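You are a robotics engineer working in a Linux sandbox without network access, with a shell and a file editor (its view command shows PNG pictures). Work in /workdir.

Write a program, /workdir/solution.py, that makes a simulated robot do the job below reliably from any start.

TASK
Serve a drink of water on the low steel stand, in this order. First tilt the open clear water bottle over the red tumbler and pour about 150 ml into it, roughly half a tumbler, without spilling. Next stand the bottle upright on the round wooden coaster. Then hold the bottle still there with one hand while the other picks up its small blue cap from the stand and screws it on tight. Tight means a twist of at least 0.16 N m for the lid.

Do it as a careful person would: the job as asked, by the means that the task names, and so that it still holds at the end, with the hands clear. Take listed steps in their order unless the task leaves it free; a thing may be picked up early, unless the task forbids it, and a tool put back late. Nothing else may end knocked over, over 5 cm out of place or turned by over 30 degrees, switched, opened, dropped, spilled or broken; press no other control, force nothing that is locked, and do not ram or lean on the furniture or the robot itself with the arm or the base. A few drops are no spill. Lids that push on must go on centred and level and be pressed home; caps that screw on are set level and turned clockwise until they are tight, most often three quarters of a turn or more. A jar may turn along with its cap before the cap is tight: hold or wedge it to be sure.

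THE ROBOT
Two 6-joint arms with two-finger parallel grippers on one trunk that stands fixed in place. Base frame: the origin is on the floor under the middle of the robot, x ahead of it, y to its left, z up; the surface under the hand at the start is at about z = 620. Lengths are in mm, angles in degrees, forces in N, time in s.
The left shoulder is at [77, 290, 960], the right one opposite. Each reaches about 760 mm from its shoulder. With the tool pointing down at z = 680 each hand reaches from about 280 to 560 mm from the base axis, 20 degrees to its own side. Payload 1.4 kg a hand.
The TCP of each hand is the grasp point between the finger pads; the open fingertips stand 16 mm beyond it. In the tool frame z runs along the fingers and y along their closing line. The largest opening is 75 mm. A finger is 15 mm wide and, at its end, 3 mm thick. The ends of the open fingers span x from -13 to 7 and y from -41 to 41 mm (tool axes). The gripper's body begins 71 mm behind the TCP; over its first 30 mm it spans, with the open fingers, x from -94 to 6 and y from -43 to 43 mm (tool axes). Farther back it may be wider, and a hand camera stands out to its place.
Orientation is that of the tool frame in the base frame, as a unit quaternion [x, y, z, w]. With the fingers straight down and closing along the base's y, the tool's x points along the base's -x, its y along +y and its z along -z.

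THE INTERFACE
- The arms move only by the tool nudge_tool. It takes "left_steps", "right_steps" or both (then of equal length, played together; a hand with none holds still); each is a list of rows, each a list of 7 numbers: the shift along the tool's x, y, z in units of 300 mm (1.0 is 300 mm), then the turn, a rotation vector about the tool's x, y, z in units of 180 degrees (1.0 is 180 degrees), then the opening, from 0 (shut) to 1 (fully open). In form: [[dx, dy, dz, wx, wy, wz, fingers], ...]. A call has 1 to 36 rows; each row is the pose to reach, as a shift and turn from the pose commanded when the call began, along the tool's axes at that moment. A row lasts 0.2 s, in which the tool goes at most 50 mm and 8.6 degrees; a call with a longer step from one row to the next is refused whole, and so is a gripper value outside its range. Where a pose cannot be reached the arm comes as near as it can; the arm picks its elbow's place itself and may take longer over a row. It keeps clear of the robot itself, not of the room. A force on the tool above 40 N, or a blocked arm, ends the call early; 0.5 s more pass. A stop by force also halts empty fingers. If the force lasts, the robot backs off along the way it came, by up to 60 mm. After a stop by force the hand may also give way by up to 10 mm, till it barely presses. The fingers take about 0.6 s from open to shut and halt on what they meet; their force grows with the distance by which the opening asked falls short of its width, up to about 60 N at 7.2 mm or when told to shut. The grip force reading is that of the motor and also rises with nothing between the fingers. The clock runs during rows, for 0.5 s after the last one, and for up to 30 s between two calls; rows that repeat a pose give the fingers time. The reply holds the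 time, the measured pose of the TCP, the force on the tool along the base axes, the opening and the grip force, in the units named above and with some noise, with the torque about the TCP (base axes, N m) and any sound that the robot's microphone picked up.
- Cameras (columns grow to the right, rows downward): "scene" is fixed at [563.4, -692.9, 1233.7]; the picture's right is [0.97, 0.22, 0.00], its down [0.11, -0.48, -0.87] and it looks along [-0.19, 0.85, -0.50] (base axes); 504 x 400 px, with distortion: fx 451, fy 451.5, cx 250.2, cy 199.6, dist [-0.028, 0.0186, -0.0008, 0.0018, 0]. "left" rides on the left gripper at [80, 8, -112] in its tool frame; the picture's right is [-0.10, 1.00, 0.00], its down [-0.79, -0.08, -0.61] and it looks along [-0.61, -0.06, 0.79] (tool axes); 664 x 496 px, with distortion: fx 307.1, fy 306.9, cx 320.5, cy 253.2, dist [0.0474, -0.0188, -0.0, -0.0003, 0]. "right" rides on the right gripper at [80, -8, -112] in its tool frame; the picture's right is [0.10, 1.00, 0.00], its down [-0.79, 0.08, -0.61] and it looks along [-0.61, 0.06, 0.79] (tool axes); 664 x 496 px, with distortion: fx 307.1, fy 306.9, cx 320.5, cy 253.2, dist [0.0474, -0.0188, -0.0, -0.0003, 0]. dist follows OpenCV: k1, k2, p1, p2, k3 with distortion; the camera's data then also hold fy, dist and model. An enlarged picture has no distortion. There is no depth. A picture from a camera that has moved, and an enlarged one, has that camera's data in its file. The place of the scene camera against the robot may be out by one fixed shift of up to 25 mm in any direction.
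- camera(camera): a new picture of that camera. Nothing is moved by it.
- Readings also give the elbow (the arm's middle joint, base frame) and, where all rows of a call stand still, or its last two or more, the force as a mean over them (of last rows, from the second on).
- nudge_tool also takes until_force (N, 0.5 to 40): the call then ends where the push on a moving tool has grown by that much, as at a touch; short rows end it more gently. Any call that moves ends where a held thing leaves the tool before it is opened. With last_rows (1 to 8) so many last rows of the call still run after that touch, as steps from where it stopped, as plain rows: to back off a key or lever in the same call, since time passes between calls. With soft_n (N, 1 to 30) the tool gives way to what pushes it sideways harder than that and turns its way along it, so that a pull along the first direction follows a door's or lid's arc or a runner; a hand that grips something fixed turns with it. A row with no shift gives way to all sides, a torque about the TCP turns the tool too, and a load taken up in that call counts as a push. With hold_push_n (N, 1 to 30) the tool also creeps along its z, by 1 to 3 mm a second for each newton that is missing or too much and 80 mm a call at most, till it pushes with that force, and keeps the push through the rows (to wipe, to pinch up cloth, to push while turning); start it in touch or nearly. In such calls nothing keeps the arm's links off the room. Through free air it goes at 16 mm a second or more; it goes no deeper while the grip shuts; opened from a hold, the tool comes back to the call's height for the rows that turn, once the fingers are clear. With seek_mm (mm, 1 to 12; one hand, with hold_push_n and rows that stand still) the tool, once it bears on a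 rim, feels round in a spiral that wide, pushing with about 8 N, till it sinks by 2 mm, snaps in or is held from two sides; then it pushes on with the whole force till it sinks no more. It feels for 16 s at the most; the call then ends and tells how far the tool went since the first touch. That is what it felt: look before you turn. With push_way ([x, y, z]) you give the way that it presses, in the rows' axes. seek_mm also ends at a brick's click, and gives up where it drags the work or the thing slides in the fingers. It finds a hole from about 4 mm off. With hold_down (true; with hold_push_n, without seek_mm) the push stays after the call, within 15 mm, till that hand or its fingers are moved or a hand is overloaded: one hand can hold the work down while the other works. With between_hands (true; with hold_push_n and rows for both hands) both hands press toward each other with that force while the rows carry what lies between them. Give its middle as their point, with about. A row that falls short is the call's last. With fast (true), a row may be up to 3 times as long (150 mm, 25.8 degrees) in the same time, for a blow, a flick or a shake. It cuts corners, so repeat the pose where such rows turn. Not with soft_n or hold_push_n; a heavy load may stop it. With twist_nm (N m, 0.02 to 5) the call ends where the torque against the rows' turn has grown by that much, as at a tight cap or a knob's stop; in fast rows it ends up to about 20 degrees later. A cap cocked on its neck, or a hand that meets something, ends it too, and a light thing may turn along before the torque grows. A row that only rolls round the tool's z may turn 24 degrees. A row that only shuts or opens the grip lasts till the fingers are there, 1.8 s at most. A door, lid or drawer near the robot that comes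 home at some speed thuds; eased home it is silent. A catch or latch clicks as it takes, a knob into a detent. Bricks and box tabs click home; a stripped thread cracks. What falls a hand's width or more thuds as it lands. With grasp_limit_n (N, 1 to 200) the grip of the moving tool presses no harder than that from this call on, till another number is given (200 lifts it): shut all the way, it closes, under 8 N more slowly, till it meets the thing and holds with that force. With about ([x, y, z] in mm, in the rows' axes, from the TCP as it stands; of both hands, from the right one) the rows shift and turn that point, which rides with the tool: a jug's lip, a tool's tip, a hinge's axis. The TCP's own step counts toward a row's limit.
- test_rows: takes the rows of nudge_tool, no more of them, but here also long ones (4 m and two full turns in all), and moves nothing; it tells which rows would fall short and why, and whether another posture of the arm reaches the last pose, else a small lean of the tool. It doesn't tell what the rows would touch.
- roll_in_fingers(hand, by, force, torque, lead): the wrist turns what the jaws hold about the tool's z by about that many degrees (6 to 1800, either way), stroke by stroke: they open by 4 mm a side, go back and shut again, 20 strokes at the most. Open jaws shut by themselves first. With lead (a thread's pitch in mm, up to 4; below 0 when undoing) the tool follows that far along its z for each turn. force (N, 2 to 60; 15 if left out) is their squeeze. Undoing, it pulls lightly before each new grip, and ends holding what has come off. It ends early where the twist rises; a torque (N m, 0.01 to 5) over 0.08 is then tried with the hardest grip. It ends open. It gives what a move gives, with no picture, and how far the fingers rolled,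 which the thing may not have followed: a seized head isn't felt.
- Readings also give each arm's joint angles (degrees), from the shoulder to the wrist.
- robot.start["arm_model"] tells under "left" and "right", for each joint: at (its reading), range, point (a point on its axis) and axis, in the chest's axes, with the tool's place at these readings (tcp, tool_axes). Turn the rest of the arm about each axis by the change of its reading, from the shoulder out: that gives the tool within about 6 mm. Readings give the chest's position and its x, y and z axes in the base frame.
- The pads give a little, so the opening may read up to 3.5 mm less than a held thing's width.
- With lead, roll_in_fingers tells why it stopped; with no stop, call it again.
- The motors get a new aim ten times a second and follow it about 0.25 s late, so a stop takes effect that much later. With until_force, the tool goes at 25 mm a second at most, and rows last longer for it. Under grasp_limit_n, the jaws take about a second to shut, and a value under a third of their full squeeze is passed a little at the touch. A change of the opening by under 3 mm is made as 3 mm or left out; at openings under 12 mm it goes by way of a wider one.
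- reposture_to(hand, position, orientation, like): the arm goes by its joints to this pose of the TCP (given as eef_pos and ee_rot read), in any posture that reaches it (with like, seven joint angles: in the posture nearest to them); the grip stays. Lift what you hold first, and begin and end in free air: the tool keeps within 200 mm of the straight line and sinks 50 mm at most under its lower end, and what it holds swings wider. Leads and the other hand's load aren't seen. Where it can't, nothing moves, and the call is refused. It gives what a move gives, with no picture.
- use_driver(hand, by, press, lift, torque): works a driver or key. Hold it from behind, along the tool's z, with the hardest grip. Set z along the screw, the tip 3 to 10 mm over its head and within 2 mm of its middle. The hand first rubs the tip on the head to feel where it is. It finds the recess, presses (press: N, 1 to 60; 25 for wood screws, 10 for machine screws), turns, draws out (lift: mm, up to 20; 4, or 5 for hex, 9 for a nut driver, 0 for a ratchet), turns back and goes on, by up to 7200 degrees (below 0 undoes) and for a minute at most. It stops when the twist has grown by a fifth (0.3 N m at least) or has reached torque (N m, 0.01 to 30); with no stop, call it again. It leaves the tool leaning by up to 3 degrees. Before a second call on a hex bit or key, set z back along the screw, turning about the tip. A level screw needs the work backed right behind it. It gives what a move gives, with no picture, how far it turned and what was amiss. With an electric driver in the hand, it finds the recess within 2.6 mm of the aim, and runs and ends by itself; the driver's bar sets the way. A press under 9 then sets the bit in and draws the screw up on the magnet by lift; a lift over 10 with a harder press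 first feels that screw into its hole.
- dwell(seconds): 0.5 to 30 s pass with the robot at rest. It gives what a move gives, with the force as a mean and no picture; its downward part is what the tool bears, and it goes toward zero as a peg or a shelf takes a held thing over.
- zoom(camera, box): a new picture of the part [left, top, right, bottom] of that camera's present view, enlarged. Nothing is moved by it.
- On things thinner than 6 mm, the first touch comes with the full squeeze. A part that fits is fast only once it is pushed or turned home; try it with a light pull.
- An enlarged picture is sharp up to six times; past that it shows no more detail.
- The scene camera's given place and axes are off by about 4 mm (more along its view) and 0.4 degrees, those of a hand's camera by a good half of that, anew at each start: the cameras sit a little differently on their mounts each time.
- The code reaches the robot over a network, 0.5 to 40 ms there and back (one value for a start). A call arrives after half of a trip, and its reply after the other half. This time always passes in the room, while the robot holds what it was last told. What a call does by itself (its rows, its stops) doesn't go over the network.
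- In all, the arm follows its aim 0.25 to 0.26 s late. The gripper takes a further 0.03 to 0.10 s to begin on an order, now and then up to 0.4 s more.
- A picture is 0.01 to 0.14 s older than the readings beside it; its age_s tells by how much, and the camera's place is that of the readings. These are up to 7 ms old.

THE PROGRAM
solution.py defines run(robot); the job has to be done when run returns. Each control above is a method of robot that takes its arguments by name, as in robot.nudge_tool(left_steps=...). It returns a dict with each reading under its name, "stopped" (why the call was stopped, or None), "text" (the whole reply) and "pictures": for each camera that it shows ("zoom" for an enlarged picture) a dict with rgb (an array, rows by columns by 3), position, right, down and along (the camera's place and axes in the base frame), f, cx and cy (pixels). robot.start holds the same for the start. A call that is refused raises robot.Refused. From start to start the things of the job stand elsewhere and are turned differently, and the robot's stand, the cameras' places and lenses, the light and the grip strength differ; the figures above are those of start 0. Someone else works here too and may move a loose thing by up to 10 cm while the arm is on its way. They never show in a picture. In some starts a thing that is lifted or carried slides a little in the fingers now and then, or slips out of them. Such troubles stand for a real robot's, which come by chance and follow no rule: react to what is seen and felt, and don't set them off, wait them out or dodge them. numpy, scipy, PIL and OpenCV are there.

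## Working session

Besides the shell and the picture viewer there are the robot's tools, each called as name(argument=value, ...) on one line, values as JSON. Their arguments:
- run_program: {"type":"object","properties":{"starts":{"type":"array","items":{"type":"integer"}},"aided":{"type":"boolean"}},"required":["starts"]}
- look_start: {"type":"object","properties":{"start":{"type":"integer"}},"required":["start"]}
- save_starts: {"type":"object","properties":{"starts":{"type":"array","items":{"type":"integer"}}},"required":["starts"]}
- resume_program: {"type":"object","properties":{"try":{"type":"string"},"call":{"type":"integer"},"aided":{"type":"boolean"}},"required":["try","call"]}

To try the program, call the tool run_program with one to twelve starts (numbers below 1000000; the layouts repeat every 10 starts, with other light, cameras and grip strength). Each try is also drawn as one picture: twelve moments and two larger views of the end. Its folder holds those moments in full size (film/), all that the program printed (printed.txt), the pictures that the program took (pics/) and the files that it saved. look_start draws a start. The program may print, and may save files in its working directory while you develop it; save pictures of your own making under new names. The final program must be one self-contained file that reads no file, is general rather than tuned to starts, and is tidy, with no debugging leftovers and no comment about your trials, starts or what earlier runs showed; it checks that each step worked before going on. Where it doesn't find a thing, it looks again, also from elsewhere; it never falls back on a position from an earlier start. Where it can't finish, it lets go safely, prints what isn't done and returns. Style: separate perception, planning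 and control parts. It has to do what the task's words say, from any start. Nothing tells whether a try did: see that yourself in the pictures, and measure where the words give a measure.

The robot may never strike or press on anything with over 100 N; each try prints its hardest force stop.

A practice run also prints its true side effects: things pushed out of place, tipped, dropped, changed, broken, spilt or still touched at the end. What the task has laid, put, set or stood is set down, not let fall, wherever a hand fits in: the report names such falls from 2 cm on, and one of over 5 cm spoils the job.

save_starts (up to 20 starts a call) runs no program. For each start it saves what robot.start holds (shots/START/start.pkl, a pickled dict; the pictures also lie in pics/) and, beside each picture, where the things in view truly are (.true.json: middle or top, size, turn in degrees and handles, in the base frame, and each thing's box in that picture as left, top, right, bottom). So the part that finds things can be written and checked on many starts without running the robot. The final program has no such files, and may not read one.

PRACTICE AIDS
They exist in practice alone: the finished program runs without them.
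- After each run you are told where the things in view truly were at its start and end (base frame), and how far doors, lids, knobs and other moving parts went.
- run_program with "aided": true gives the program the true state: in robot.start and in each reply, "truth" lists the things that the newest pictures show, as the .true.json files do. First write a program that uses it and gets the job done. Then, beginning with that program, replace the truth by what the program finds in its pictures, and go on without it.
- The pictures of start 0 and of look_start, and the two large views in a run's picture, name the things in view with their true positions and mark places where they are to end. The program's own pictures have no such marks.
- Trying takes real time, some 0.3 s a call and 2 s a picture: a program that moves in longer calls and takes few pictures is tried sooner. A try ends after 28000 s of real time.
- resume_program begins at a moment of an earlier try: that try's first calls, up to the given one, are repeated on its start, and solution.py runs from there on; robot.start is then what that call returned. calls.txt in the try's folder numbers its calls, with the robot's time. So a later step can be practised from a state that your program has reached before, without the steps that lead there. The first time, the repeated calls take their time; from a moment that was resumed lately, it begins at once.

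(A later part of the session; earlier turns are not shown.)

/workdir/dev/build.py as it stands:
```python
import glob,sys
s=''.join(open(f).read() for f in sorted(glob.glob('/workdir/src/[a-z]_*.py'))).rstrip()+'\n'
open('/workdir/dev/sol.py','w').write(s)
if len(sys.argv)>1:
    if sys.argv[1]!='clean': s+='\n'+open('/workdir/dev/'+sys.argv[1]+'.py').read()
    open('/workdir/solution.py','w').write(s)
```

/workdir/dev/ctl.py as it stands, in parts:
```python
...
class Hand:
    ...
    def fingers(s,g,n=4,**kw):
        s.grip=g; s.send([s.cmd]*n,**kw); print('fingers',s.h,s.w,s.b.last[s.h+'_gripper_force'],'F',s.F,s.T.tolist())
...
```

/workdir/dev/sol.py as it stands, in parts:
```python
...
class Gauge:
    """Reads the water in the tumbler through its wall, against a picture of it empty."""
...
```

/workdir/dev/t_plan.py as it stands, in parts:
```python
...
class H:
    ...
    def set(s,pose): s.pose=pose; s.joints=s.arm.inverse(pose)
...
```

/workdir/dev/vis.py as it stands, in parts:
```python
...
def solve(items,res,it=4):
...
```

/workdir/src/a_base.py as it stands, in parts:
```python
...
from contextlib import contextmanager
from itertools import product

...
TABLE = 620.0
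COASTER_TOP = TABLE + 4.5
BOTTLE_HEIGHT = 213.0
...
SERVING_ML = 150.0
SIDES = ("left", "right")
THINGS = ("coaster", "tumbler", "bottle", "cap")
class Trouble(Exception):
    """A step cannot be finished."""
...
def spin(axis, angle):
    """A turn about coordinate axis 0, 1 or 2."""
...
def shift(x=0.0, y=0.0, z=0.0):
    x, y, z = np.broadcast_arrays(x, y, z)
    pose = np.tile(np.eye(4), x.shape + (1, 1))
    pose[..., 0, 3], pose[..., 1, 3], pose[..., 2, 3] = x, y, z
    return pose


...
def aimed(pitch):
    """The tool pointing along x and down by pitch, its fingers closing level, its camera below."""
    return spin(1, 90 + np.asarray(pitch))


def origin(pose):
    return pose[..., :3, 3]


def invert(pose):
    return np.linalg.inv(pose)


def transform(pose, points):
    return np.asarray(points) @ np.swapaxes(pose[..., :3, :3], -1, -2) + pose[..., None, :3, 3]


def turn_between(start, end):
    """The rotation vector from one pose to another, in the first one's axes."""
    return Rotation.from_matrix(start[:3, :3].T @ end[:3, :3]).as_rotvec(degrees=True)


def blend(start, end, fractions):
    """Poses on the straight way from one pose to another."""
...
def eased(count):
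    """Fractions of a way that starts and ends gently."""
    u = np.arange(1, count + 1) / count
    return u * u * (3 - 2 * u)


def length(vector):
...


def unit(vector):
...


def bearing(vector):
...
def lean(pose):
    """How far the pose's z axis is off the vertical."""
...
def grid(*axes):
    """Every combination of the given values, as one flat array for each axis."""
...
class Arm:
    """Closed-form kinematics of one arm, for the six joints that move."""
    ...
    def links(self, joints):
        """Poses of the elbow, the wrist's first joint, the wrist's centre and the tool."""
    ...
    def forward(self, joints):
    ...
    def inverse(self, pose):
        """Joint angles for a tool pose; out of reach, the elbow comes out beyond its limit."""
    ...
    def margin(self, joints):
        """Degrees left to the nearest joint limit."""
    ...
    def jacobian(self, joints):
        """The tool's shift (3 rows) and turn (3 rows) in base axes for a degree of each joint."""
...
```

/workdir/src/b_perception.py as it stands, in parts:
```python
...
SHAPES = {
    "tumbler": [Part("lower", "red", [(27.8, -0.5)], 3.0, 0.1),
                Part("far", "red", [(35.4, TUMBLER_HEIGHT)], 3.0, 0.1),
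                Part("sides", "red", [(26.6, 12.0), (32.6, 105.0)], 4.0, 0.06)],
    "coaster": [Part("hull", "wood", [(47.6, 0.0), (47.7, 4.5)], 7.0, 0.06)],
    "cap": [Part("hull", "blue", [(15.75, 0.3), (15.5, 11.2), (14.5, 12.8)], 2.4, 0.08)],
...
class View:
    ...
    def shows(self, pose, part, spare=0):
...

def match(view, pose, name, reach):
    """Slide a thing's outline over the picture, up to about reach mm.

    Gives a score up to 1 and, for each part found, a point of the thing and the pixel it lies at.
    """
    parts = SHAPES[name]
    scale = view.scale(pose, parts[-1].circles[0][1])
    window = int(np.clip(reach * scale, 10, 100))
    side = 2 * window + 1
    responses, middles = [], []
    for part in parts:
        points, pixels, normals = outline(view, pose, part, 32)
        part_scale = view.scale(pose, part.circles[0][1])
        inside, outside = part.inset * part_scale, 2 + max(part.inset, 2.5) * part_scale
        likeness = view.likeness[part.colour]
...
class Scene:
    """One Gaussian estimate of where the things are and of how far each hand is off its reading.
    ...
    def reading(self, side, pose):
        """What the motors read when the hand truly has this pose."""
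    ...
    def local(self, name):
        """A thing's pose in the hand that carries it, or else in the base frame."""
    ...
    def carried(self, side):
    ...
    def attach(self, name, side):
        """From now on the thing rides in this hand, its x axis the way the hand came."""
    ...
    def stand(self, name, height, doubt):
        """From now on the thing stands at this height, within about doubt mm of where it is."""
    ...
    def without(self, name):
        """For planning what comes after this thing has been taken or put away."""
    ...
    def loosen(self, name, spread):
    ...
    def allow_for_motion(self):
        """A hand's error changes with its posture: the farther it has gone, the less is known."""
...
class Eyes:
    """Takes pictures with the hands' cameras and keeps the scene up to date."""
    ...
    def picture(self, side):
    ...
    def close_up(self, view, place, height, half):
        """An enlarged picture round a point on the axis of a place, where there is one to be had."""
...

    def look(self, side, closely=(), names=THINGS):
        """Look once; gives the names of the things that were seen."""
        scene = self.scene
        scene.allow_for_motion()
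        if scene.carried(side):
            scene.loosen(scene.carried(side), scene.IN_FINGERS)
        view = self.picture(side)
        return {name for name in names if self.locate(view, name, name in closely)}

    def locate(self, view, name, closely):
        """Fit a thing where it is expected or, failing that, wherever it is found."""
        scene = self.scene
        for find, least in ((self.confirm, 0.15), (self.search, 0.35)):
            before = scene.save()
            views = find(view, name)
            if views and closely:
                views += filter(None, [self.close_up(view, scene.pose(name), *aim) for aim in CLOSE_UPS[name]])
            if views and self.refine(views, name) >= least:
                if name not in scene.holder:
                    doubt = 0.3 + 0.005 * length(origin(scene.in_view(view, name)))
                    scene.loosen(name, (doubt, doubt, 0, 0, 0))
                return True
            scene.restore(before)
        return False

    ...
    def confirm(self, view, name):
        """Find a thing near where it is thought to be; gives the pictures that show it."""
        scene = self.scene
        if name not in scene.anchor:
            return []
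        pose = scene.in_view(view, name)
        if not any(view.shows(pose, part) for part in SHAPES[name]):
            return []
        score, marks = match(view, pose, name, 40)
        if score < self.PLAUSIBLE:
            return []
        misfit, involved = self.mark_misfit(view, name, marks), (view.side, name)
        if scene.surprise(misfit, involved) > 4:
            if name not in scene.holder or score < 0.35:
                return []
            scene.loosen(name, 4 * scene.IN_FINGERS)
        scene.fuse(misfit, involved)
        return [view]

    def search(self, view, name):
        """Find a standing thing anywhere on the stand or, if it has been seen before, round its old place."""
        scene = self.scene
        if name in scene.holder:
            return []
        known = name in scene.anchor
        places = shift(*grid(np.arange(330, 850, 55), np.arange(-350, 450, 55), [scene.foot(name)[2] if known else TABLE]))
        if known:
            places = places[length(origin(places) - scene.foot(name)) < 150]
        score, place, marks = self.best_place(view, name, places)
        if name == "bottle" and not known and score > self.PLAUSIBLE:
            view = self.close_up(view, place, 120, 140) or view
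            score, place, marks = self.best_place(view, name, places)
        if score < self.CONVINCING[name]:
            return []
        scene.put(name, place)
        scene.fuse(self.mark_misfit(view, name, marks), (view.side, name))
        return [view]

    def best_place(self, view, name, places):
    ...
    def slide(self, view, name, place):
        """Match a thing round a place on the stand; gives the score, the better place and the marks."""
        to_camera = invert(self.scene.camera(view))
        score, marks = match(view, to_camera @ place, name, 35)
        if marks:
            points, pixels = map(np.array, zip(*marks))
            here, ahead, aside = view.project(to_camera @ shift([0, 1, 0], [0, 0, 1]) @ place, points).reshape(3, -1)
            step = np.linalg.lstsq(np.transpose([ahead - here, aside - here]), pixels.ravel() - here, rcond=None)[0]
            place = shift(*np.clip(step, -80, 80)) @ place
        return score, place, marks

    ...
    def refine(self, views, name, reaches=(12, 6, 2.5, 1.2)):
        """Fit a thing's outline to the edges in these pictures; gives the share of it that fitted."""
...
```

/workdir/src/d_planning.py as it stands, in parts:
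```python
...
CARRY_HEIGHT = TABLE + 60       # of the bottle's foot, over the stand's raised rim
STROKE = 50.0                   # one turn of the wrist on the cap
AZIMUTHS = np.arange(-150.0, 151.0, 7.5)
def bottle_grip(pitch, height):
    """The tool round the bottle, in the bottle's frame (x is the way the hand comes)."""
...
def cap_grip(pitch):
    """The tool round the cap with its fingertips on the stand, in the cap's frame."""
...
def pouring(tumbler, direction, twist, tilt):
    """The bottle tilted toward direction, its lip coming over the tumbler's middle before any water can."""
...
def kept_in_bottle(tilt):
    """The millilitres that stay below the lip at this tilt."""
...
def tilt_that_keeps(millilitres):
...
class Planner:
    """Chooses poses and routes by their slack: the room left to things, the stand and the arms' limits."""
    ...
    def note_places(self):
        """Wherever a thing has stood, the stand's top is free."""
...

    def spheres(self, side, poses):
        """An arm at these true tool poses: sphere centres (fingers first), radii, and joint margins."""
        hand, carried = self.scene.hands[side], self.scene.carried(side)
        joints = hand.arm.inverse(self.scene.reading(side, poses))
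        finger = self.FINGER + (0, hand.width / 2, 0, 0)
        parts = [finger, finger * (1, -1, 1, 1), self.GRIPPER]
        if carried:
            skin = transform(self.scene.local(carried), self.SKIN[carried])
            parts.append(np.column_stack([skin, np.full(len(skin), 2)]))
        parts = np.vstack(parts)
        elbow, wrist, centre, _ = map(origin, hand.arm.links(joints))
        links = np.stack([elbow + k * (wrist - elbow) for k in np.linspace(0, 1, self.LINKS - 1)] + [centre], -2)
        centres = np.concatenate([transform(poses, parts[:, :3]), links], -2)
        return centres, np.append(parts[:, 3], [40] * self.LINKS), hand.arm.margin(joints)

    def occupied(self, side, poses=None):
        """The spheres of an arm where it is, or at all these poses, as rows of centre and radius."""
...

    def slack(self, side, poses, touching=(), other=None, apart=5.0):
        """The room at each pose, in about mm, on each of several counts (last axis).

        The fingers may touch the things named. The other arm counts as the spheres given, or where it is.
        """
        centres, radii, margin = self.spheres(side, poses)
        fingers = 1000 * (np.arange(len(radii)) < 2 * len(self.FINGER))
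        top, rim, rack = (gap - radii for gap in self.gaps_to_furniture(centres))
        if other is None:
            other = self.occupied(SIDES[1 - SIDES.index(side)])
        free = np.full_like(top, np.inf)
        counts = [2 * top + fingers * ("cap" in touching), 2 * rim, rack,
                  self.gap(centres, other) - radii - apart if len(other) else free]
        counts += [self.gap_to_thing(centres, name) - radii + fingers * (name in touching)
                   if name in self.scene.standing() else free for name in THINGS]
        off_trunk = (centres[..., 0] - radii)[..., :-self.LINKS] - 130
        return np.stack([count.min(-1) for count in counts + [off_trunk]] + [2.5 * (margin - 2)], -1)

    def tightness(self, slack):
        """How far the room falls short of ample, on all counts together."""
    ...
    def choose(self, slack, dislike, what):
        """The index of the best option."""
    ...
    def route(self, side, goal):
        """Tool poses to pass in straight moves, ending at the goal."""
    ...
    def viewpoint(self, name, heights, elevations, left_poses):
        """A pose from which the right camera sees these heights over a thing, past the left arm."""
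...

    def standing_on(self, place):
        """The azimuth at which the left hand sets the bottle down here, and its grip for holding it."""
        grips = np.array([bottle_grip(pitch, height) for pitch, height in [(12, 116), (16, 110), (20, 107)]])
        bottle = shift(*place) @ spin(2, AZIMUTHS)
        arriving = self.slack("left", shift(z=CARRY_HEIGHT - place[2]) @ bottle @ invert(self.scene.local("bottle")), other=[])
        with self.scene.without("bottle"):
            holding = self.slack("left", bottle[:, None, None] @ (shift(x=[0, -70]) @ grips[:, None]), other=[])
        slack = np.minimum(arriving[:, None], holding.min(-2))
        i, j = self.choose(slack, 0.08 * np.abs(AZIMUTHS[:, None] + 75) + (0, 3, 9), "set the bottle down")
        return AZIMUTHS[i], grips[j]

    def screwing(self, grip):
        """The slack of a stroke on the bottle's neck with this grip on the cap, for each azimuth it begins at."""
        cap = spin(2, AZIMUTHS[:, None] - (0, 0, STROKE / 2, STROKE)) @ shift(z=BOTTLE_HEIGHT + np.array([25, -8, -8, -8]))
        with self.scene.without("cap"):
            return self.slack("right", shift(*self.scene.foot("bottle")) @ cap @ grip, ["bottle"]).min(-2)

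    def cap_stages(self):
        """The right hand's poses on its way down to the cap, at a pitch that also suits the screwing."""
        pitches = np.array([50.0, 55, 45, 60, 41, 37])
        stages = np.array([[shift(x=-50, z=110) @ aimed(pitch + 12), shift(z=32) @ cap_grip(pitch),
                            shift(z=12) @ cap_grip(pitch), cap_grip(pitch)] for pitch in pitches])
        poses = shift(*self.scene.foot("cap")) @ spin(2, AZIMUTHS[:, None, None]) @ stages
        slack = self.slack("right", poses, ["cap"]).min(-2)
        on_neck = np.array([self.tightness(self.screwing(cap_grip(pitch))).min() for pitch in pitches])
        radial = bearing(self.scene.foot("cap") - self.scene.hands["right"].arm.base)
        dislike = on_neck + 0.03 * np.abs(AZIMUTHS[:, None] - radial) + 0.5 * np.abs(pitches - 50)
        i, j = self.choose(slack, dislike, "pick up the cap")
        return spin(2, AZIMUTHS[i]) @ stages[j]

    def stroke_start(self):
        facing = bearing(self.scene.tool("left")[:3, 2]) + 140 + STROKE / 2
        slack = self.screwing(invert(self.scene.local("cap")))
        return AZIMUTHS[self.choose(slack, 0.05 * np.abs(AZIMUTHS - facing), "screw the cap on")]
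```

```bash
cd /workdir; python3 - <<'E'
s=open('/workdir/src/d_planning.py').read()
def rep(a,b):
    global s
    assert s.count(a)==1,(s.count(a),a); s=s.replace(a,b)
def between(a,b,new):
    global s
    i=s.index(a); j=s.index(b,i); s=s[:i]+new+s[j:]
between('    def standing_on','    def cap_stages','''    def standing_on(self, place):
        """The azimuth at which the left hand sets the bottle down here, and a hold that leaves the neck free."""
        grips = np.array([bottle_grip(pitch, height) for pitch, height in [(12, 116), (16, 110), (20, 107)]])
        bottle = shift(*place) @ spin(2, AZIMUTHS)
        carrying = shift(z=CARRY_HEIGHT - place[2]) @ bottle @ invert(self.scene.local("bottle"))
        arriving = self.slack("left", carrying, other=[])
        holds = bottle[:, None, None] @ (shift(x=[0, -70]) @ grips[:, None])
        with self.scene.without("bottle"):
            slack = np.minimum(arriving[:, None], self.slack("left", holds, other=[]).min(-2))
            dislike = 0.05 * np.abs(AZIMUTHS[:, None] + 75) + (0, 2, 6)
            order = np.argsort(self.tightness(slack) + dislike, axis=None)
            on_neck = np.full(dislike.shape, 200.0)
            for i, j in zip(*np.unravel_index(order[:24], dislike.shape)):
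                left = self.occupied("left", holds[i, j, :1])
                on_neck[i, j] = min(self.tightness(self.screwing(place, cap_grip(pitch), left)).min() for pitch in (43, 52))
        i, j = self.choose(slack, dislike + on_neck, "set the bottle down")
        return AZIMUTHS[i], grips[j]

    def screwing(self, foot, grip, left=None):
        """The slack of a stroke on the bottle's neck with this grip on the cap, for each azimuth it begins at."""
        cap = spin(2, AZIMUTHS[:, None] - (0, 0, STROKE / 2, STROKE)) @ shift(z=BOTTLE_HEIGHT + np.array([25, -8, -8, -8]))
        with self.scene.without("cap"):
            return self.slack("right", shift(*foot) @ cap @ grip, ["bottle"], left, width=40).min(-2)

''')
rep("self.screwing(cap_grip(pitch))","self.screwing(self.scene.foot(\"bottle\"), cap_grip(pitch))")
rep("self.screwing(invert(","self.screwing(self.scene.foot(\"bottle\"), invert(")
rep("def spheres(self, side, poses):","def spheres(self, side, poses, width=None):")
rep("(0, hand.width / 2, 0, 0)","(0, (width or hand.width) / 2, 0, 0)")
rep("other=None, apart=5.0):","other=None, apart=5.0, width=None):")
rep("self.spheres(side, poses)\n        fingers","self.spheres(side, poses, width)\n        fingers")
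open('/workdir/src/d_planning.py','w').write(s)
E
cat > src/e_control.py <<'E'
# ======================================================================================
# Control
# ======================================================================================

class Stopped(Trouble):
    """A move ended early, or the arm did not follow it."""


class Hand:
    """One arm's readings, and what has to be added to a joint target so that the soft joints reach it."""

    STIFFNESS = np.array([80.0, 80, 80, 10, 10, 10])    # N m to the radian

    def __init__(self, side, reply):
        self.side, self.arm = side, Arm(side)
        self.read(reply)
        self.command = self.joints
        self.bias = np.zeros(6)
        self.opening = 1.0
        self.lift, self.lift_at = 0.0, np.zeros(3)      # an upward force to exert at a point of the tool

    def read(self, reply):
        joints = np.array(reply[f"{self.side}_joint angles"], float)[[0, 1, 3, 4, 5, 6]]
        slopes = self.arm.jacobian(joints)[:3]
        off = np.array(reply[f"{self.side}_eef_pos"]) - origin(self.arm.forward(joints))
        self.joints = joints + slopes.T @ np.linalg.solve(slopes @ slopes.T + 4 * np.eye(3), off)
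        self.pose = self.arm.forward(self.joints)
        self.width = reply[f"{self.side}_grip_width"]
        self.twist = reply[f"{self.side}_torque"][2]

    def friction(self, joints):
        """By how much each joint stops short of its command; the shoulder's grows with the reach."""
        elbow, _, centre, _ = (length(origin(link)[:2] - self.arm.base[:2]) for link in self.arm.links(joints))
        return np.array([0.2, np.clip(0.09 + 0.001 * (elbow + centre), 0.2, 0.75), 0.28, 0.2, 0.2, 0.2])

    def sag(self, joints):
        if not self.lift:
            return np.zeros(6)
        slopes, force = self.arm.jacobian(joints), np.array([0, 0, self.lift])
        moment = np.cross(self.arm.forward(joints)[:3, :3] @ self.lift_at, force)
        return np.degrees((np.degrees(slopes[:3].T @ force) + slopes[3:].T @ moment) / 1000 / self.STIFFNESS)

    def commands_for(self, path):
        """Commands that lead the joints along a path, and how far the last one leads against friction."""
        band = self.friction(self.joints)
        lead = np.clip(self.command - self.joints - self.bias - self.sag(self.joints), -band, band)
        commands, previous = [], self.joints
        for joints in path:
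            band = self.friction(joints)
            lead, previous = np.clip(lead + 4 * (joints - previous), -band, band), joints
            commands.append(joints + self.bias + lead + self.sag(joints))
        return commands, lead

    def learn(self, start, lead):
        """Update the bias from where a move in free air came to rest."""
        lag, band = self.command - self.joints - self.sag(self.joints), self.friction(self.joints)
        slid = (np.abs(self.joints - start) > 0.15) & (np.abs(lead) > 0.9 * band)
        self.bias = np.where(slid, self.bias + 0.6 * (lag - lead - self.bias),
                             np.clip(self.bias, lag - 1.1 * band, lag + 1.1 * band))


class Motion:
    """Moves the hands to true poses."""

    ROWS, ROW_MM, ROW_DEGREES = 36, 45.0, 7.5

    def __init__(self, robot, scene, planner):
        self.robot, self.scene, self.planner, self.hands = robot, scene, planner, scene.hands

    def call(self, control, **arguments):
        reply = control(**arguments)
        for hand in self.hands.values():
            hand.read(reply)
        return reply

    def wait(self, seconds):
        self.call(self.robot.dwell, seconds=seconds)

    def send(self, side, commands, **options):
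        """Play joint commands as rows, with more rows put in where a step is too long."""
        hand, steps = self.hands[side], []
        for start, end in zip([hand.command, *commands], commands):
            a, b = hand.arm.forward([start, end])
            count = 1 + int(max(length(origin(b) - origin(a)) / self.ROW_MM, length(turn_between(a, b)) / self.ROW_DEGREES))
            steps += list(np.linspace(start, end, count + 1)[1:])
        for batch in np.array_split(steps, -(-len(steps) // self.ROWS)):
            poses = invert(hand.arm.forward(hand.command)) @ hand.arm.forward(batch)
            turns = Rotation.from_matrix(poses[:, :3, :3]).as_rotvec(degrees=True)
            rows = np.column_stack([origin(poses) / 300, turns / 180, np.full(len(batch), hand.opening)])
            reply = self.call(self.robot.nudge_tool, **{f"{side}_steps": rows.tolist()}, **options)
            hand.command = batch[-1]
            if reply["stopped"]:
                hand.command = hand.joints
                raise Stopped(f"the {side} arm was stopped: {reply['stopped']}")

    def follow(self, side, poses, in_contact=False):
        hand = self.hands[side]
        start = hand.joints
        path = hand.arm.inverse(self.scene.reading(side, np.array(poses)))
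        if hand.arm.margin(path[-1]) < min(0, hand.arm.margin(start)):
            raise Trouble(f"a pose is out of the {side} arm's reach")
        commands, lead = hand.commands_for(path)
        self.send(side, commands)
        if in_contact:
            return
        if np.abs(hand.joints - path[-1]).max() > 4:
            self.resynchronise(side)
            raise Stopped(f"the {side} arm did not follow")
        hand.learn(start, lead)

    def resynchronise(self, side):
        """Give the arm an absolute command to stay where it is."""
        hand = self.hands[side]
        hand.command, hand.bias = hand.joints + hand.sag(hand.joints), np.zeros(6)
        pose = hand.arm.forward(hand.command)
        self.call(self.robot.reposture_to, hand=side, position=origin(pose).tolist(),
                  orientation=Rotation.from_matrix(pose[:3, :3]).as_quat().tolist(),
                  like=np.insert(hand.command, 2, 0).tolist())

    def line(self, side, goal, step=25.0, turn=5.0, about=np.eye(4), in_contact=False):
        """A straight move of the tool, or of a frame that rides with it, at up to step mm and turn degrees a row."""
        start = self.scene.tool(side) @ about
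        rows = max(length(origin(goal) - origin(start)) / step, length(turn_between(start, goal)) / turn)
        self.follow(side, blend(start, goal, eased(max(1, int(1.5 * rows + 0.6)))) @ invert(about), in_contact)

    def settle(self, side, goal, within=1.5, tries=3, about=np.eye(4), **pace):
        for _ in range(tries):
            self.line(side, goal, about=about, **pace)
            now = self.scene.tool(side) @ about
            if length(origin(now) - origin(goal)) < within and length(turn_between(now, goal)) < 1:
                break

    def travel(self, side, goal):
        """Go to a pose round whatever is in the way."""
        step = 20 if self.scene.carried(side) == "bottle" else 35
        for pose in self.planner.route(side, goal):
            self.line(side, pose, step)

    def bear(self, side, lift, pose=None):
        """Change the upward force that a hand exerts, by degrees, while it aims at one pose."""
        hand = self.hands[side]
        pose = self.scene.tool(side) if pose is None else pose
        for hand.lift in np.linspace(hand.lift, lift, 2 + int(abs(lift - hand.lift) / 3))[1:]:
            self.follow(side, [pose], in_contact=True)

    def open(self, side, opening=1.0):
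        hand = self.hands[side]
        hand.opening = opening
        self.send(side, [hand.command] * 3)

    def shut(self, side, force):
        """Gives the width at which the fingers halted."""
        hand = self.hands[side]
        hand.opening = 0.0
        self.send(side, [hand.command] * 6, grasp_limit_n=force)
        return hand.width


E
cat > src/f_job.py <<'E'
# ======================================================================================
# The job
# ======================================================================================

class Job:
    """The steps in their order; each one checks its result and tries again where that is safe."""

    LOOKOUTS = [
        ("right", shift(380, -200, 960) @ spin(2, 35) @ aimed(65)),
        ("left", shift(380, 230, 960) @ spin(2, -25) @ aimed(62)),
        ("right", shift(340, -120, 900) @ spin(2, 60) @ aimed(55)),
        ("left", shift(400, 230, 930) @ spin(2, 10) @ aimed(55)),
        ("right", shift(430, -220, 930) @ spin(2, 0) @ aimed(72)),
        ("left", shift(330, 200, 990) @ spin(2, -10) @ aimed(85)),
        ("right", shift(520, -180, 920) @ spin(2, 70) @ aimed(60)),
    ]
    BOTTLE_GRIP_N, CAP_GRIP_N = 55, 28
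    FULL_WEIGHT_N = 5.0
    MOUTH = BOTTLE_HEIGHT - 2.7     # where the cap's edge rests on the neck before it slips over

    def __init__(self, robot):
        self.hands = {side: Hand(side, robot.start) for side in SIDES}
        self.scene = Scene(self.hands)
        self.eyes = Eyes(robot, self.scene)
        self.planner = Planner(self.scene)
        self.motion = Motion(robot, self.scene, self.planner)
        self.poured = 0.0

    # ---- finding and reaching ----

    def find(self, names, sides=SIDES, at_least=1):
        """Look from one lookout after another until these things have been seen."""
        missing = set(names)
        for count, (side, pose) in enumerate([lookout for lookout in self.LOOKOUTS if lookout[0] in sides], 1):
            self.motion.travel(side, pose)
            missing -= self.eyes.look(side, anywhere=missing)
            if not missing and count >= at_least:
                self.planner.note_places()
                return
        raise Trouble(f"the {' and the '.join(sorted(missing))} cannot be found")

    def reach(self, side, name, plan):
        """Bring the open hand to a thing through the planned stages, looking before each; gives the last pose."""
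        scene, motion = self.scene, self.motion
        for _ in range(6):
            stages = plan()
            passed = [shift(*scene.foot(name)) @ stages[0]]
            motion.travel(side, passed[0])
            for index in range(1, len(stages)):
                seen = name in self.eyes.look(side, closely=[name])
                ahead = shift(*scene.foot(name)) @ stages[index - 1:]
                astray = length(origin(ahead[0]) - origin(scene.tool(side))) > (30 if index == 1 else 15)
                if not seen or astray or self.planner.slack(side, ahead[1:], [name]).min() < -3:
                    break
                passed.append(ahead[1])
                motion.settle(side, passed[-1], step=15)
            else:
                return passed[-1]
            for pose in reversed(passed[:-1]):
                motion.line(side, pose, step=15)
            if not seen:
                self.find([name], [side] if name == "cap" else SIDES)
        raise Trouble(f"the {side} hand cannot get to the {name}")

    def carry(self, name, pose, **how):
        """Bring a carried thing straight to a pose."""
        self.motion.settle(self.scene.holder[name], pose, about=self.scene.local(name), **how)

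    def tool_for(self, name, pose):
        return pose @ invert(self.scene.local(name))

    def watch(self, name, heights, elevations, plan):
        """Place the right camera to see a thing, clear of the left hand's poses that plan gives last."""
        for _ in range(4):
            planned, foot = plan(), self.scene.foot(name)
            self.motion.travel("right", self.planner.viewpoint(name, heights, elevations, planned[-1]))
            if name not in self.eyes.look("right", closely=[name]):
                self.find([name], ["right"])
            elif length(self.scene.foot(name) - foot) < 25:
                return planned
        raise Trouble(f"the {name} cannot be kept in view")

    def check_stays(self, name):
        """Look at the bottle in the left hand, then from the right at it and at the thing it is brought to."""
        foot = self.scene.foot(name)
        self.eyes.look("left", names=["bottle"])
        seen = self.eyes.look("right", closely=[name, "bottle"], names=[name, "bottle"])
        return name in seen and length(self.scene.foot(name) - foot) < 20

    # ---- the bottle ----

    def take_bottle(self):
        scene, motion, hand = self.scene, self.motion, self.hands["left"]
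        motion.open("left")
        grip = self.reach("left", "bottle", self.planner.bottle_stages)
        if not 52 < motion.shut("left", self.BOTTLE_GRIP_N) < 68:
            raise Stopped("the fingers missed the bottle")
        scene.attach("bottle", "left")
        self.eyes.look("left", names=["bottle"])
        hand.lift_at = transform(scene.local("bottle"), [(0, 0, 88)])[0]
        motion.bear("left", self.FULL_WEIGHT_N - self.poured / 100, shift(z=1) @ scene.tool("left"))
        foot = shift(*scene.foot("bottle")[:2]) @ spin(2, bearing(grip[:3, 2]))
        for height in (TABLE + 20, CARRY_HEIGHT):
            self.carry("bottle", shift(z=height) @ foot, tries=1, step=10)
            self.eyes.look("left", names=["bottle"])

    def pour(self):
        scene, motion = self.scene, self.motion

        def tilt_to(start, end, degrees_a_row):
            tilts = start + (end - start) * eased(max(2, int(1.5 * abs(end - start) / degrees_a_row)))
            motion.follow("left", self.tool_for("bottle", pouring(scene.foot("tumbler"), direction, twist, tilts)))
            return end

        for _ in range(4):
            direction, twist, _ = self.watch("tumbler", (60, 30, 170), (18, 13, 24), self.planner.pour)
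            motion.travel("left", self.tool_for("bottle", pouring(scene.foot("tumbler"), direction, twist, 0)))
            if self.check_stays("tumbler"):
                tilt = tilt_to(0, 48, 3)
                if self.check_stays("tumbler"):
                    break
                tilt_to(tilt, 0, 3)
        else:
            raise Trouble("the bottle cannot be brought over the tumbler")
        tilt = tilt_to(tilt, 56, 2)
        self.check_stays("tumbler")
        gauge = Gauge(self.eyes, "right")
        while self.poured < SERVING_ML - 5 and tilt < 96:
            portion = np.clip(0.8 * (SERVING_ML - self.poured), 8, 35)
            tilt = tilt_to(tilt, tilt_that_keeps(kept_in_bottle(tilt) - portion), 0.5)
            motion.wait(5)
            wet, measured = gauge.read()
            self.poured = measured or self.poured + wet * (portion if self.poured else portion / 2)
            self.hands["left"].lift = self.FULL_WEIGHT_N - self.poured / 100
            note("pour", tilt, wet, measured, self.poured)
            self.check_stays("tumbler")
        tilt = tilt_to(tilt, tilt - 12, 3)
        motion.wait(3)
        self.poured = gauge.read()[1] or self.poured
        tilt_to(tilt, 0, 3)
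        print(f"Poured about {self.poured:.0f} ml.")

    def set_bottle_down(self):
        scene, motion = self.scene, self.motion

        def place(height=0.0):
            return shift(*scene.foot("coaster")[:2], COASTER_TOP + height) @ spin(2, azimuth)

        def plan():
            nonlocal azimuth
            azimuth, hold = self.planner.standing_on(origin(place()))
            return hold, self.tool_for("bottle", place(np.array([CARRY_HEIGHT - COASTER_TOP, 20, 5])))

        azimuth = 0.0
        for _ in range(4):
            hold, _ = self.watch("coaster", (20, 80), (28, 20, 38), plan)
            motion.travel("left", self.tool_for("bottle", place(CARRY_HEIGHT - COASTER_TOP)))
            if self.check_stays("coaster"):
                self.carry("bottle", place(15), step=10)
                if self.check_stays("coaster"):
                    break
                self.carry("bottle", shift(z=CARRY_HEIGHT - COASTER_TOP - 15) @ scene.pose("bottle"), tries=1)
        else:
            raise Trouble("the bottle cannot be brought over the coaster")
        self.carry("bottle", place(7), step=4, tries=2)
        self.let_bottle_stand(place())
        self.eyes.look("right", closely=["bottle"], names=["coaster", "bottle"])
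        note("stood", scene.foot("bottle") - scene.foot("coaster"))
        if length((scene.foot("bottle") - scene.foot("coaster"))[:2]) > 13:
            raise Stopped("the bottle is off the coaster's middle")
        self.eyes.look("left", names=["bottle"])
        motion.settle("left", shift(*scene.foot("bottle")) @ spin(2, azimuth) @ hold, step=6, turn=2)
        if not 52 < motion.shut("left", self.BOTTLE_GRIP_N) < 68:
            raise Stopped("the fingers missed the bottle")
        self.hands["left"].lift_at = np.zeros(3)
        motion.bear("left", -8)

    def let_bottle_stand(self, place):
        """Lower the bottle the last bit, let what it stands on take its weight, and open the fingers."""
        tool = self.tool_for("bottle", place)
        self.motion.line("left", tool, step=4, in_contact=True)
        self.motion.bear("left", 0, tool)
        self.scene.stand("bottle", origin(place)[2], 4)
        self.motion.open("left")

    # ---- the cap ----

    def take_cap(self):
        scene, motion, hand = self.scene, self.motion, self.hands["right"]
        motion.open("right", 0.7)
        above = self.reach("right", "cap", lambda: self.planner.cap_stages()[:-1])
        for depth in (8, 13, 17):
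            motion.line("right", shift(z=-depth) @ above, in_contact=True)
        if not 27 < motion.shut("right", self.CAP_GRIP_N) < 35:
            raise Stopped("the fingers missed the cap")
        scene.attach("cap", "right")
        motion.line("right", shift(z=35) @ above, step=12)
        self.eyes.look("right", closely=["cap"], names=["cap"])

    def neck(self, azimuth, height=0.0):
        return shift(*self.scene.foot("bottle")) @ shift(z=self.MOUTH + height) @ spin(2, azimuth)

    def sight_neck(self):
        """Measure the cap and the neck in one enlarged picture; gives the cap's offset from the mouth."""
        self.eyes.look_at_neck("right")
        return self.scene.foot("cap") - origin(self.neck(0))

    def seat_cap(self, azimuth):
        """Hook the cap's near edge over the neck, push it across with a wiggle, and bring it level."""
        scene, motion, hand = self.scene, self.motion, self.hands["right"]

        def cap_at(ahead, aside, up, tilt):
            return mouth @ shift(ahead, aside, up) @ spin(1, -np.asarray(tilt, float))

        def wiggle(width, rows, fading):
            row = np.arange(rows)
            return width * np.sin(row * np.pi / 4) * np.minimum(1, (rows - 1 - row) / fading)

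        for _ in range(8):
            self.sight_neck()
            self.carry("cap", self.neck(azimuth, 10), within=1.0, step=8)
            note("above", self.sight_neck())
            mouth, hand.lift_at = self.neck(azimuth), origin(scene.local("cap"))
            self.carry("cap", cap_at(-3, 0, 5, 7), tries=2)
            motion.line("right", cap_at(-3, 0, -2, 7), step=3, about=scene.local("cap"), in_contact=True)
            hand.lift = -1.5
            across = cap_at(np.interp(range(36), (0, 16), (-3, 5)), wiggle(4, 36, 12), -2, 7)
            level = cap_at(np.interp(range(24), (16, 23), (5, 2)), wiggle(2, 24, 8), -3, np.interp(range(24), (0, 14), (7, 0)))
            for poses in (across, level):
                motion.follow("right", self.tool_for("cap", poses), in_contact=True)
            offset = self.sight_neck()
            note("seat", offset, lean(scene.pose("cap")))
            if offset[2] < -4 and length(offset[:2]) < 4:
                return
            hand.lift = 0
            motion.line("right", shift(z=12) @ scene.tool("right"), step=5, in_contact=True)
        raise Trouble("the cap does not go on the neck")

    def screw_cap(self, azimuth):
        """Turn the seated cap clockwise, stroke by stroke, until the twist rises."""
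        scene, motion, hand = self.scene, self.motion, self.hands["right"]
        grip, centre = scene.local("cap"), scene.foot("cap")
        angles, free_running = np.linspace(0, STROKE, 6)[1:], []

        def turn_to(angle, **how):
            motion.line("right", shift(*centre) @ spin(2, azimuth - angle), about=grip, **how)

        for stroke in range(12):
            hand.lift, twists = -2, []
            for angle in angles:
                turn_to(angle, in_contact=True)
                twists.append(hand.twist)
                usual = np.median([earlier[len(twists) - 1] for earlier in free_running] or [0.1])
                if hand.twist - usual > 0.33:
                    note("tight", stroke, twists, self.sight_neck())
                    return
            note("stroke", twists, (origin(scene.tool("right") @ grip) - centre))
            free_running.append(twists)
            hand.lift = 0
            turn_to(STROKE, in_contact=True)
            centre[2] = origin(scene.tool("right") @ grip)[2]
            motion.open("right", 0.53)
            turn_to(0)
            motion.settle("right", shift(*centre) @ spin(2, azimuth), tries=2, about=grip)
            motion.shut("right", self.CAP_GRIP_N)
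        raise Trouble("the cap does not get tight")

    def fit_cap(self):
        azimuth = self.planner.stroke_start()
        self.motion.travel("right", self.tool_for("cap", self.neck(azimuth, 30)))
        self.eyes.look("right", closely=["bottle"])
        self.seat_cap(azimuth)
        self.screw_cap(azimuth)

    def clear_hands(self):
        scene, motion = self.scene, self.motion
        motion.bear("right", 0)
        motion.open("right", 0.7)
        del scene.anchor["cap"], scene.holder["cap"]
        motion.line("right", shift(z=30) @ scene.tool("right") @ shift(z=-40), step=12)
        motion.bear("left", 0)
        motion.open("left")
        tool = scene.tool("left")
        motion.line("left", shift(*(-70 * unit(tool[:3, 2] * (1, 1, 0)))) @ shift(z=10) @ tool, step=12)
        for side, pose in self.LOOKOUTS[:2]:
            motion.travel(side, pose)

    def run(self):
        self.find(THINGS, at_least=2)
        self.take_bottle()
        self.pour()
        self.set_bottle_down()
        self.take_cap()
        self.fit_cap()
        self.clear_hands()


def note(*_):
    pass


def run(robot):
    Job(robot).run()
E
python3 - <<'E'
s=open('/workdir/src/b_perception.py').read()
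def rep(a,b):
    global s
    assert s.count(a)==1,(s.count(a),a); s=s.replace(a,b)
rep('''def look(self, side, closely=(), names=THINGS):
        """Look once; gives the names of the things that were seen."""''','''def look(self, side, closely=(), names=THINGS, anywhere=()):
        """Look once for these things, for some closely or all over the stand; gives the names of those seen."""''')
rep("self.locate(view, name, name in closely)}","self.locate(view, name, name in closely, name in anywhere)}")
rep("def locate(self, view, name, closely):","def locate(self, view, name, closely, anywhere):")
rep("(self.search, 0.35))","(partial(self.search, anywhere=anywhere), 0.3))")
rep('''    def search(self, view, name):
        """Find a standing thing anywhere on the stand or, if it has been seen before, round its old place."""
        scene = self.scene
        if name in scene.holder:
            return []
        known = name in scene.anchor
        places = shift(*grid(np.arange(330, 850, 55), np.arange(-350, 450, 55), [scene.foot(name)[2] if known else TABLE]))
        if known:
            places = places[length(origin(places) - scene.foot(name)) < 150]
        score, place, marks = self.best_place(view, name, places)
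        if name == "bottle" and not known and score > self.PLAUSIBLE:''','''    def search(self, view, name, anywhere):
        """Find a standing thing round its old place, or anywhere on the stand."""
        scene = self.scene
        if name in scene.holder or not (anywhere or name in scene.anchor):
            return []
        height = TABLE if anywhere else scene.foot(name)[2]
        places = shift(*grid(np.arange(330, 850, 55), np.arange(-350, 450, 55), [height]))
        if not anywhere:
            places = places[length(origin(places) - scene.foot(name)) < 150]
        score, place, marks = self.best_place(view, name, places)
        if name == "bottle" and anywhere and score > self.PLAUSIBLE:''')
rep('''    def locate(self''','''    def look_at_neck(self, side):
        """Measure the carried cap and the bottle's neck against each other, in one enlarged picture."""
        scene = self.scene
        scene.allow_for_motion()
        scene.loosen("cap", scene.IN_FINGERS / 2)
        scene.loosen("bottle", (2, 2, 1, 0.2, 0.2))
        view = self.close_up(self.picture(side), scene.pose("cap"), -10, 42)
        return view and all([self.confirm(view, name) and self.refine([view], name, (3, 1.5, 0.7)) > 0.3
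                             for name in ("cap", "bottle")])

    def locate(self''')
rep('''    parts = SHAPES[name]
    scale''','''    parts = [part for part in SHAPES[name] if view.shows(pose, part, 30)] or SHAPES[name]
    scale''') if False else None
rep('''def match(view, pose, name, reach):
    """Slide a thing's outline over the picture''','''def match(view, pose, parts, reach):
    """Slide the outline of a thing's parts over the picture''')
rep('''    parts = SHAPES[name]
    scale''','''    scale''')
rep('''        if not any(view.shows(pose, part) for part in SHAPES[name]):
            return []
        score, marks = match(view, pose, name, 40)''','''        parts = [part for part in SHAPES[name] if view.shows(pose, part)]
        score, marks = match(view, pose, parts, 40) if parts else (0, [])''')
rep("match(view, to_camera @ place, name, 35)","match(view, to_camera @ place, SHAPES[name], 35)")
open('/workdir/src/b_perception.py','w').write(s)
s=open('/workdir/src/a_base.py').read()
s=s.replace("from itertools","from functools import partial\nfrom itertools")
open('/workdir/src/a_base.py','w').write(s)
E
cat > dev/hook.py <<'E'
# ---- development hook ----
import traceback
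np.set_printoptions(precision=1,suppress=True,linewidth=200)
_LOG=open('log.txt','w'); _J={}
def _f(x):
    if isinstance(x,(float,np.floating)): return '%.2f'%x
    if isinstance(x,list): return '['+' '.join(map(_f,x))+']'
    return str(x)
def note(*a): print('%5.0f'%_J.get('t',0),*map(_f,a),file=_LOG,flush=True)
_NM={'water bottle':'bottle','tumbler':'tumbler','coaster':'coaster','lid':'cap'}
class _Spy:
    def __init__(s,r): s._r=r; s.start=r.start; s.Refused=r.Refused; _J['n']=0; _J['truth']={}
    def __getattr__(s,k):
        f=getattr(s._r,k)
        def g(**kw):
            r=f(**kw); _J['n']+=1; _J['t']=r.get('time_s',_J.get('t',0)); _J['truth'].update({_NM[t['name']]:t for t in r.get('truth',[]) if t['name'] in _NM})
            if r.get('stopped'): note('STOP',k,r['stopped'],'|',r['text'][:300].replace('\n',' '))
            elif k!='camera' and k!='zoom' and ('sound' in r['text'] or 'short' in r['text']): note('TEXT',[l for l in r['text'].split('\n') if 'sound' in l or 'short' in l])
            return r
        return g
def _wrap(cls,name,after):
    f=getattr(cls,name)
    def g(self,*a,**k):
        r=f(self,*a,**k); after(self,r,*a,**k); return r
    setattr(cls,name,g)
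_H={'bottle':106.5,'tumbler':57.5,'coaster':2.2,'cap':6.3}
def _state(sc,names):
    out=[]
    for n in THINGS:
        if n in names and n in sc.anchor:
            c=transform(sc.pose(n),[(0,0,_H[n])])[0]; t=_J['truth'].get(n)
            out.append(n[:3]+(str(np.rint(c-t['centre']).astype(int)) if t else str(np.rint(c).astype(int)))+('%s/%.0f'%(t['tilt'] if t else '',lean(sc.pose(n))) if n in sc.holder else ''))
    return ' '.join(out)
def _look(self,r,side,*a,**k): note('  look#%d'%_J['n'],side[0],_state(self.scene,r),'miss:'+','.join(n[:3] for n in k.get('names',THINGS) if n not in r),self.scene.mean[self.scene.slot[side]])
_wrap(Eyes,'look',_look)
_wrap(Eyes,'look_at_neck',lambda s,r,side: r or note('  NECK MISSED'))
_G='top rim rack arm coa tum bot cap trunk jt'.split()
_wrap(Planner,'choose',lambda s,b,slack,d,what: note('plan',what,[int(x) for x in b],','.join('%s%.0f'%(g,x) for g,x in zip(_G,slack[b]) if x<20)))
_wrap(Motion,'shut',lambda s,w,side,f: side=='left' and note('shut',side,w))
def run(robot):
    try: Job(_Spy(robot)).run(); note('END')
    except Exception as e: note(traceback.format_exc()); print('FAILED',repr(e))
E
python3 dev/build.py hook; python3 dev/t_plan.py
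```

```text
0 | grasp rim15,bot21 @-68 <0:36> | pour tum12 @-70/50 | watch  @80 <0:64> <0:36> | set  @-90/12 | watch  @70 <0:64> <1:29> | pick  @37/50 <0:69> | screw  @112 <1:25> 2s
1 | grasp bot21 @-38 <0:30> | pour tum12 @-70/50 | watch  @80 <0:84> <0:31> | set  @-98/12 | watch  @30 <0:36> <1:35> | pick arm19 @98/45 <1:30> | screw  @105 <2:20> 2s
2 | grasp bot21 @0 <0:47> | pour tum12 @-70/50 | watch  @60 <0:99> <0:34> | set rim5 @-60/12 | watch  @30 <0:77> <0:36> | pick  @30/50 <0:66> | screw arm15 @68 <1:25> 1s
3 | grasp bot21 @-38 <0:30> | pour tum12 @-90/60 | watch  @60 <0:84> <0:39> | set  @-90/12 | watch  @70 <0:77> <1:32> | pick  @15/50 <0:32> | screw  @112 <1:25> 2s
4 | grasp bot21 @0 <0:47> | pour tum12 @-70/50 | watch  @80 <0:84> <0:34> | set  @-68/12 | watch  @60 <0:69> <1:36> | pick  @15/50 <0:35> | screw arm17 @98 <2:25> 2s
5 | grasp bot21 @68 <0:47> | pour tum12 @-90/60 | watch  @40 <0:99> <0:34> | set  @-75/12 | watch  @50 <0:77> <1:32> | pick  @30/50 <0:45> | screw arm17 @90 <1:25> 1s
6 | grasp tum21,bot21 @-30 <0:30> | pour tum12 @-80/50 | watch  @70 <0:84> <0:35> | set  @-60/12 | watch  @30 <0:77> <1:33> | pick  @7/50 <1:32> | screw arm15 @90 <1:25> 2s
7 | grasp bot21 @23 <0:47> | pour tum12 @60/-50 | watch arm9 @40 <0:96> <0:35> | set  @-60/12 | watch  @30 <0:39> <0:39> | pick  @30/45 <0:84> | screw arm16 @52 <2:25> 1s
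8 | grasp rim15,bot21 @30 <2:47> | pour tum12 @-40/60 | watch  @110 <0:70> <0:26> | set rim19,tum12,jt21 @-82/12 | watch  @80 <0:69> <1:7> | pick  @60/50 <0:69> | screw  @120 <1:25> 2s
9 | grasp bot21 @-45 <0:40> | pour tum13 @70/-20 | watch arm10 @20 <0:57> <1:31> | set  @-90/12 | watch  @70 <0:40> <0:40> | pick  @30/50 <0:46> | screw  @112 <1:25> 1s
```

run_program(starts=[10], aided=true)

```text
start 10: the program ran to its end; ended at 270 s after 233 calls; force stops 0; side effects: none; picture: runs/030_start10/film.png
truly, at the start (base frame, mm): water bottle middle [407.0, 92.0, 726.0], turned -17.0 degrees; tumbler middle [622.0, 100.0, 678.0], turned -149.0 degrees; coaster middle [440.0, -56.0, 622.0], turned -19.0 degrees; lid middle [500.0, -220.0, 626.0], turned 0.0 degrees
truly, at the end (base frame, mm): water bottle middle [437.0, -52.0, 731.0], turned -42.0 degrees; tumbler middle [622.0, 100.0, 678.0], turned -149.0 degrees; coaster middle [439.0, -56.0, 622.0], turned -19.0 degrees; lid middle [437.0, -52.0, 835.0], turned 155.0 degrees
Poured about 155 ml.
```

```bash
cd /workdir; cat runs/030_start10/log.txt | cut -c1-170
```

```text
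    3   look#3 r coa[ 0 -2  0] tum[ 4 -3  0] bot[ 2 -2  1] cap[-2 -3  0] miss: [ 0.1  0.  -1.7 -0.1 -1.1  0.1]
    7   look#5 l coa[ 1 -4  0] tum[ 8 -5  0] bot[ 3 -2  1] cap[-1 -5  0] miss: [-0.5  0.8  0.4  2.   0.1  0.6]
    8 plan grasp the bottle [11] rim15
   12   look#10 l tum[ 6 -7 -1] bot[ 3 -3  1] miss:coa,cap [ 1.6  1.6  0.2  1.9 -0.4  0.1]
   14   look#14 l tum[ 2 -7 -1] bot[ 3 -5  1] miss:coa,cap [ 2.8  3.4 -1.3  2.  -0.1 -0.6]
   16   look#18 l bot[ 3 -5  1] miss:coa,tum,cap [ 2.7  3.7 -3.   1.9 -0.1 -0.7]
   20 shut left 59.10
   20   look#22 l bot[ 4 -7  1]0/1 miss: [ 2.6  3.5 -2.9  1.9 -0.1 -0.7]
   22   look#26 l bot[ 6 -4  3]1/1 miss: [ 2.5  3.4 -2.8  1.9 -0.1 -0.7]
   24   look#28 l bot[ 6 -5  2]1/0 miss: [ 2.3  3.2 -2.6  1.9 -0.1 -0.7]
   24 plan pour [223] tum12
   24 plan watch the tumbler [123] 
   28   look#31 r tum[ 2 -4  0] bot[ 2 -4  0]1/1 miss:coa,cap [ 2.5 -3.3  0.5  0.3 -0.5 -0.3]
   32   look#33 l bot[4 0 4]1/0 miss: [-1.1  3.8 -4.   1.6 -0.3 -0.8]
   32   look#37 r tum[ 3 -3  0] bot[ 2 -3  0]1/1 miss: [ 3.5 -2.4  0.4  0.2 -0.6 -0.5]
   38   look#39 l bot[ 1 -5 -1]46/47 miss: [-2.6  0.9 -5.9  1.7  0.4 -0.7]
   38   look#43 r tum[ 3 -3  0] bot[ 1 -4  0]46/47 miss: [ 4.2 -2.6  0.8  0.  -0.4 -0.8]
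   40   look#45 l bot[ 1 -4 -1]55/55 miss: [-2.8  2.  -5.2  1.4 -0.7  0.1]
   40   look#49 r tum[ 2 -4  0] bot[ 1 -6 -1]55/56 miss: [ 4.2 -2.6  0.8  0.  -0.4 -0.9]
   56 pour 72.06 True None 17.50
   56   look#56 l bot[-2 -4  1]69/71 miss: [-3.4  1.  -4.   1.6 -0.3  0.3]
   56   look#60 r tum[ 3 -3  0] bot[-1 -5  1]69/70 miss: [ 4.2 -2.3  1.2  0.  -0.3 -0.8]
   66 pour 76.47 True 64.90 64.90
   66   look#64 l bot[ 0 -5  2]75/76 miss: [-2.3  0.5 -3.8  1.7 -0.6  0.2]
   66   look#68 r tum[ 2 -3  0] bot[ 1 -5 -1]75/75 miss: [ 4.  -2.2  1.2 -0.  -0.3 -0.9]
   74 pour 79.04 True 88.04 88.04
   74   look#72 l bot[ 1 -6 -1]79/79 miss: [-1.   0.2 -6.2  2.  -0.8  0.2]
   74   look#76 r tum[ 2 -4  0] bot[ 1 -5 -1]79/79 miss: [ 3.8 -2.4  1.4 -0.  -0.2 -0.9]
   81 pour 80.88 True 114.88 114.88
   81   look#80 l bot[ 1 -5 -1]81/80 miss: [-0.7  0.6 -6.2  2.1 -0.9  0.2]
   81   look#84 r tum[ 2 -4  0] bot[ 1 -5 -1]81/80 miss: [ 3.7 -2.4  1.6 -0.  -0.1 -0.9]
   88 pour 82.20 True 150.87 150.87
   88   look#88 l bot[ 1 -5 -1]82/82 miss: [-0.4  0.5 -6.5  2.3 -0.8  0.2]
   88   look#90 r tum[ 2 -4  0] miss:bot [ 3.7 -2.4  1.8 -0.  -0.1 -0.9]
  101 plan set the bottle down [8 0] 
  101 plan watch the coaster [121] 
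  104   look#97 r coa[ 2 -3  0] tum[ 3 -5  0] bot[ 3 -4  0]2/1 cap[ 2 -4  0] miss: [ 3.2 -0.5  3.2  0.3 -0.6 -0.9]
  111   look#100 l bot[ -2 -13   0]2/1 miss: [-1.7 -0.4 -4.6  2.4 -1.   0.7]
  111   look#104 r coa[ 1 -5  0] bot[ 0 -7  0]2/3 miss: [ 2.6 -3.1  3.3  0.2 -0.7 -1. ]
  114   look#108 l bot[ 0 -8  1]2/1 miss: [ 0.3  4.9 -4.6  3.8 -1.5 -0. ]
  114   look#112 r coa[ 1 -5  0] bot[ 1 -7  1]2/1 miss: [ 2.3 -3.3  3.3  0.2 -0.8 -1. ]
  121   look#121 r coa[ 0 -7  0] bot[ 0 -7  0] miss: [ 3.  -3.   1.7  0.1 -0.8 -1. ]
  121 stood [-1.5  2.3  5. ]
  121   look#122 l bot[ 1 -6  0] miss: [ 1.4  5.1 -4.4  3.5 -0.2 -0. ]
  128 shut left 58.80
  132 plan pick up the cap [26 0] 
  134   look#133 r coa[ 1 -7  0] tum[ 2 -7  0] bot[ 0 -6 -1] cap[ 1 -6  0] miss: [ 2.8 -3.7  1.5  0.3 -1.2 -1. ]
  136   look#136 r coa[ 0 -6  0] bot[ 0 -7 -1] cap[ 1 -4  0] miss:tum [ 3.3 -5.3  3.2  0.3 -0.8 -1. ]
  146   look#146 r cap[ 2 -4  0]1/1 miss: [ 3.3 -5.2  3.2  0.3 -0.8 -1. ]
  146 plan screw the cap on [35] 
  152   look#150 r bot[ 1 -7 -1] cap[ 1 -6 -2]2/1 miss:coa,tum [ 3.2 -4.1 -1.1 -0.5 -0.2 -0.4]
  155 above [-2.4  0.9  8.7]
  171 seat [ 0.5 -0.3 -5. ] 1.24
  177 stroke [0.08 0.09 0.08 0.07 0.10] [-0.7  3.2 -1.4]
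  192 stroke [0.06 0.12 0.09 0.10 0.07] [1.1 2.5 2.1]
  207 stroke [0.06 0.09 0.10 0.08 0.04] [ 1.4  2.3 -2.7]
  223 stroke [0.08 0.06 0.12 0.10 0.05] [ 0.3  3.5 -1.6]
  238 stroke [0.04 0.07 0.09 0.08 0.10] [-0.1  2.9 -1.5]
  250 tight 5 [0.22 0.25 0.68] [-0.2 -0.6 -7.8]
  270 END
```

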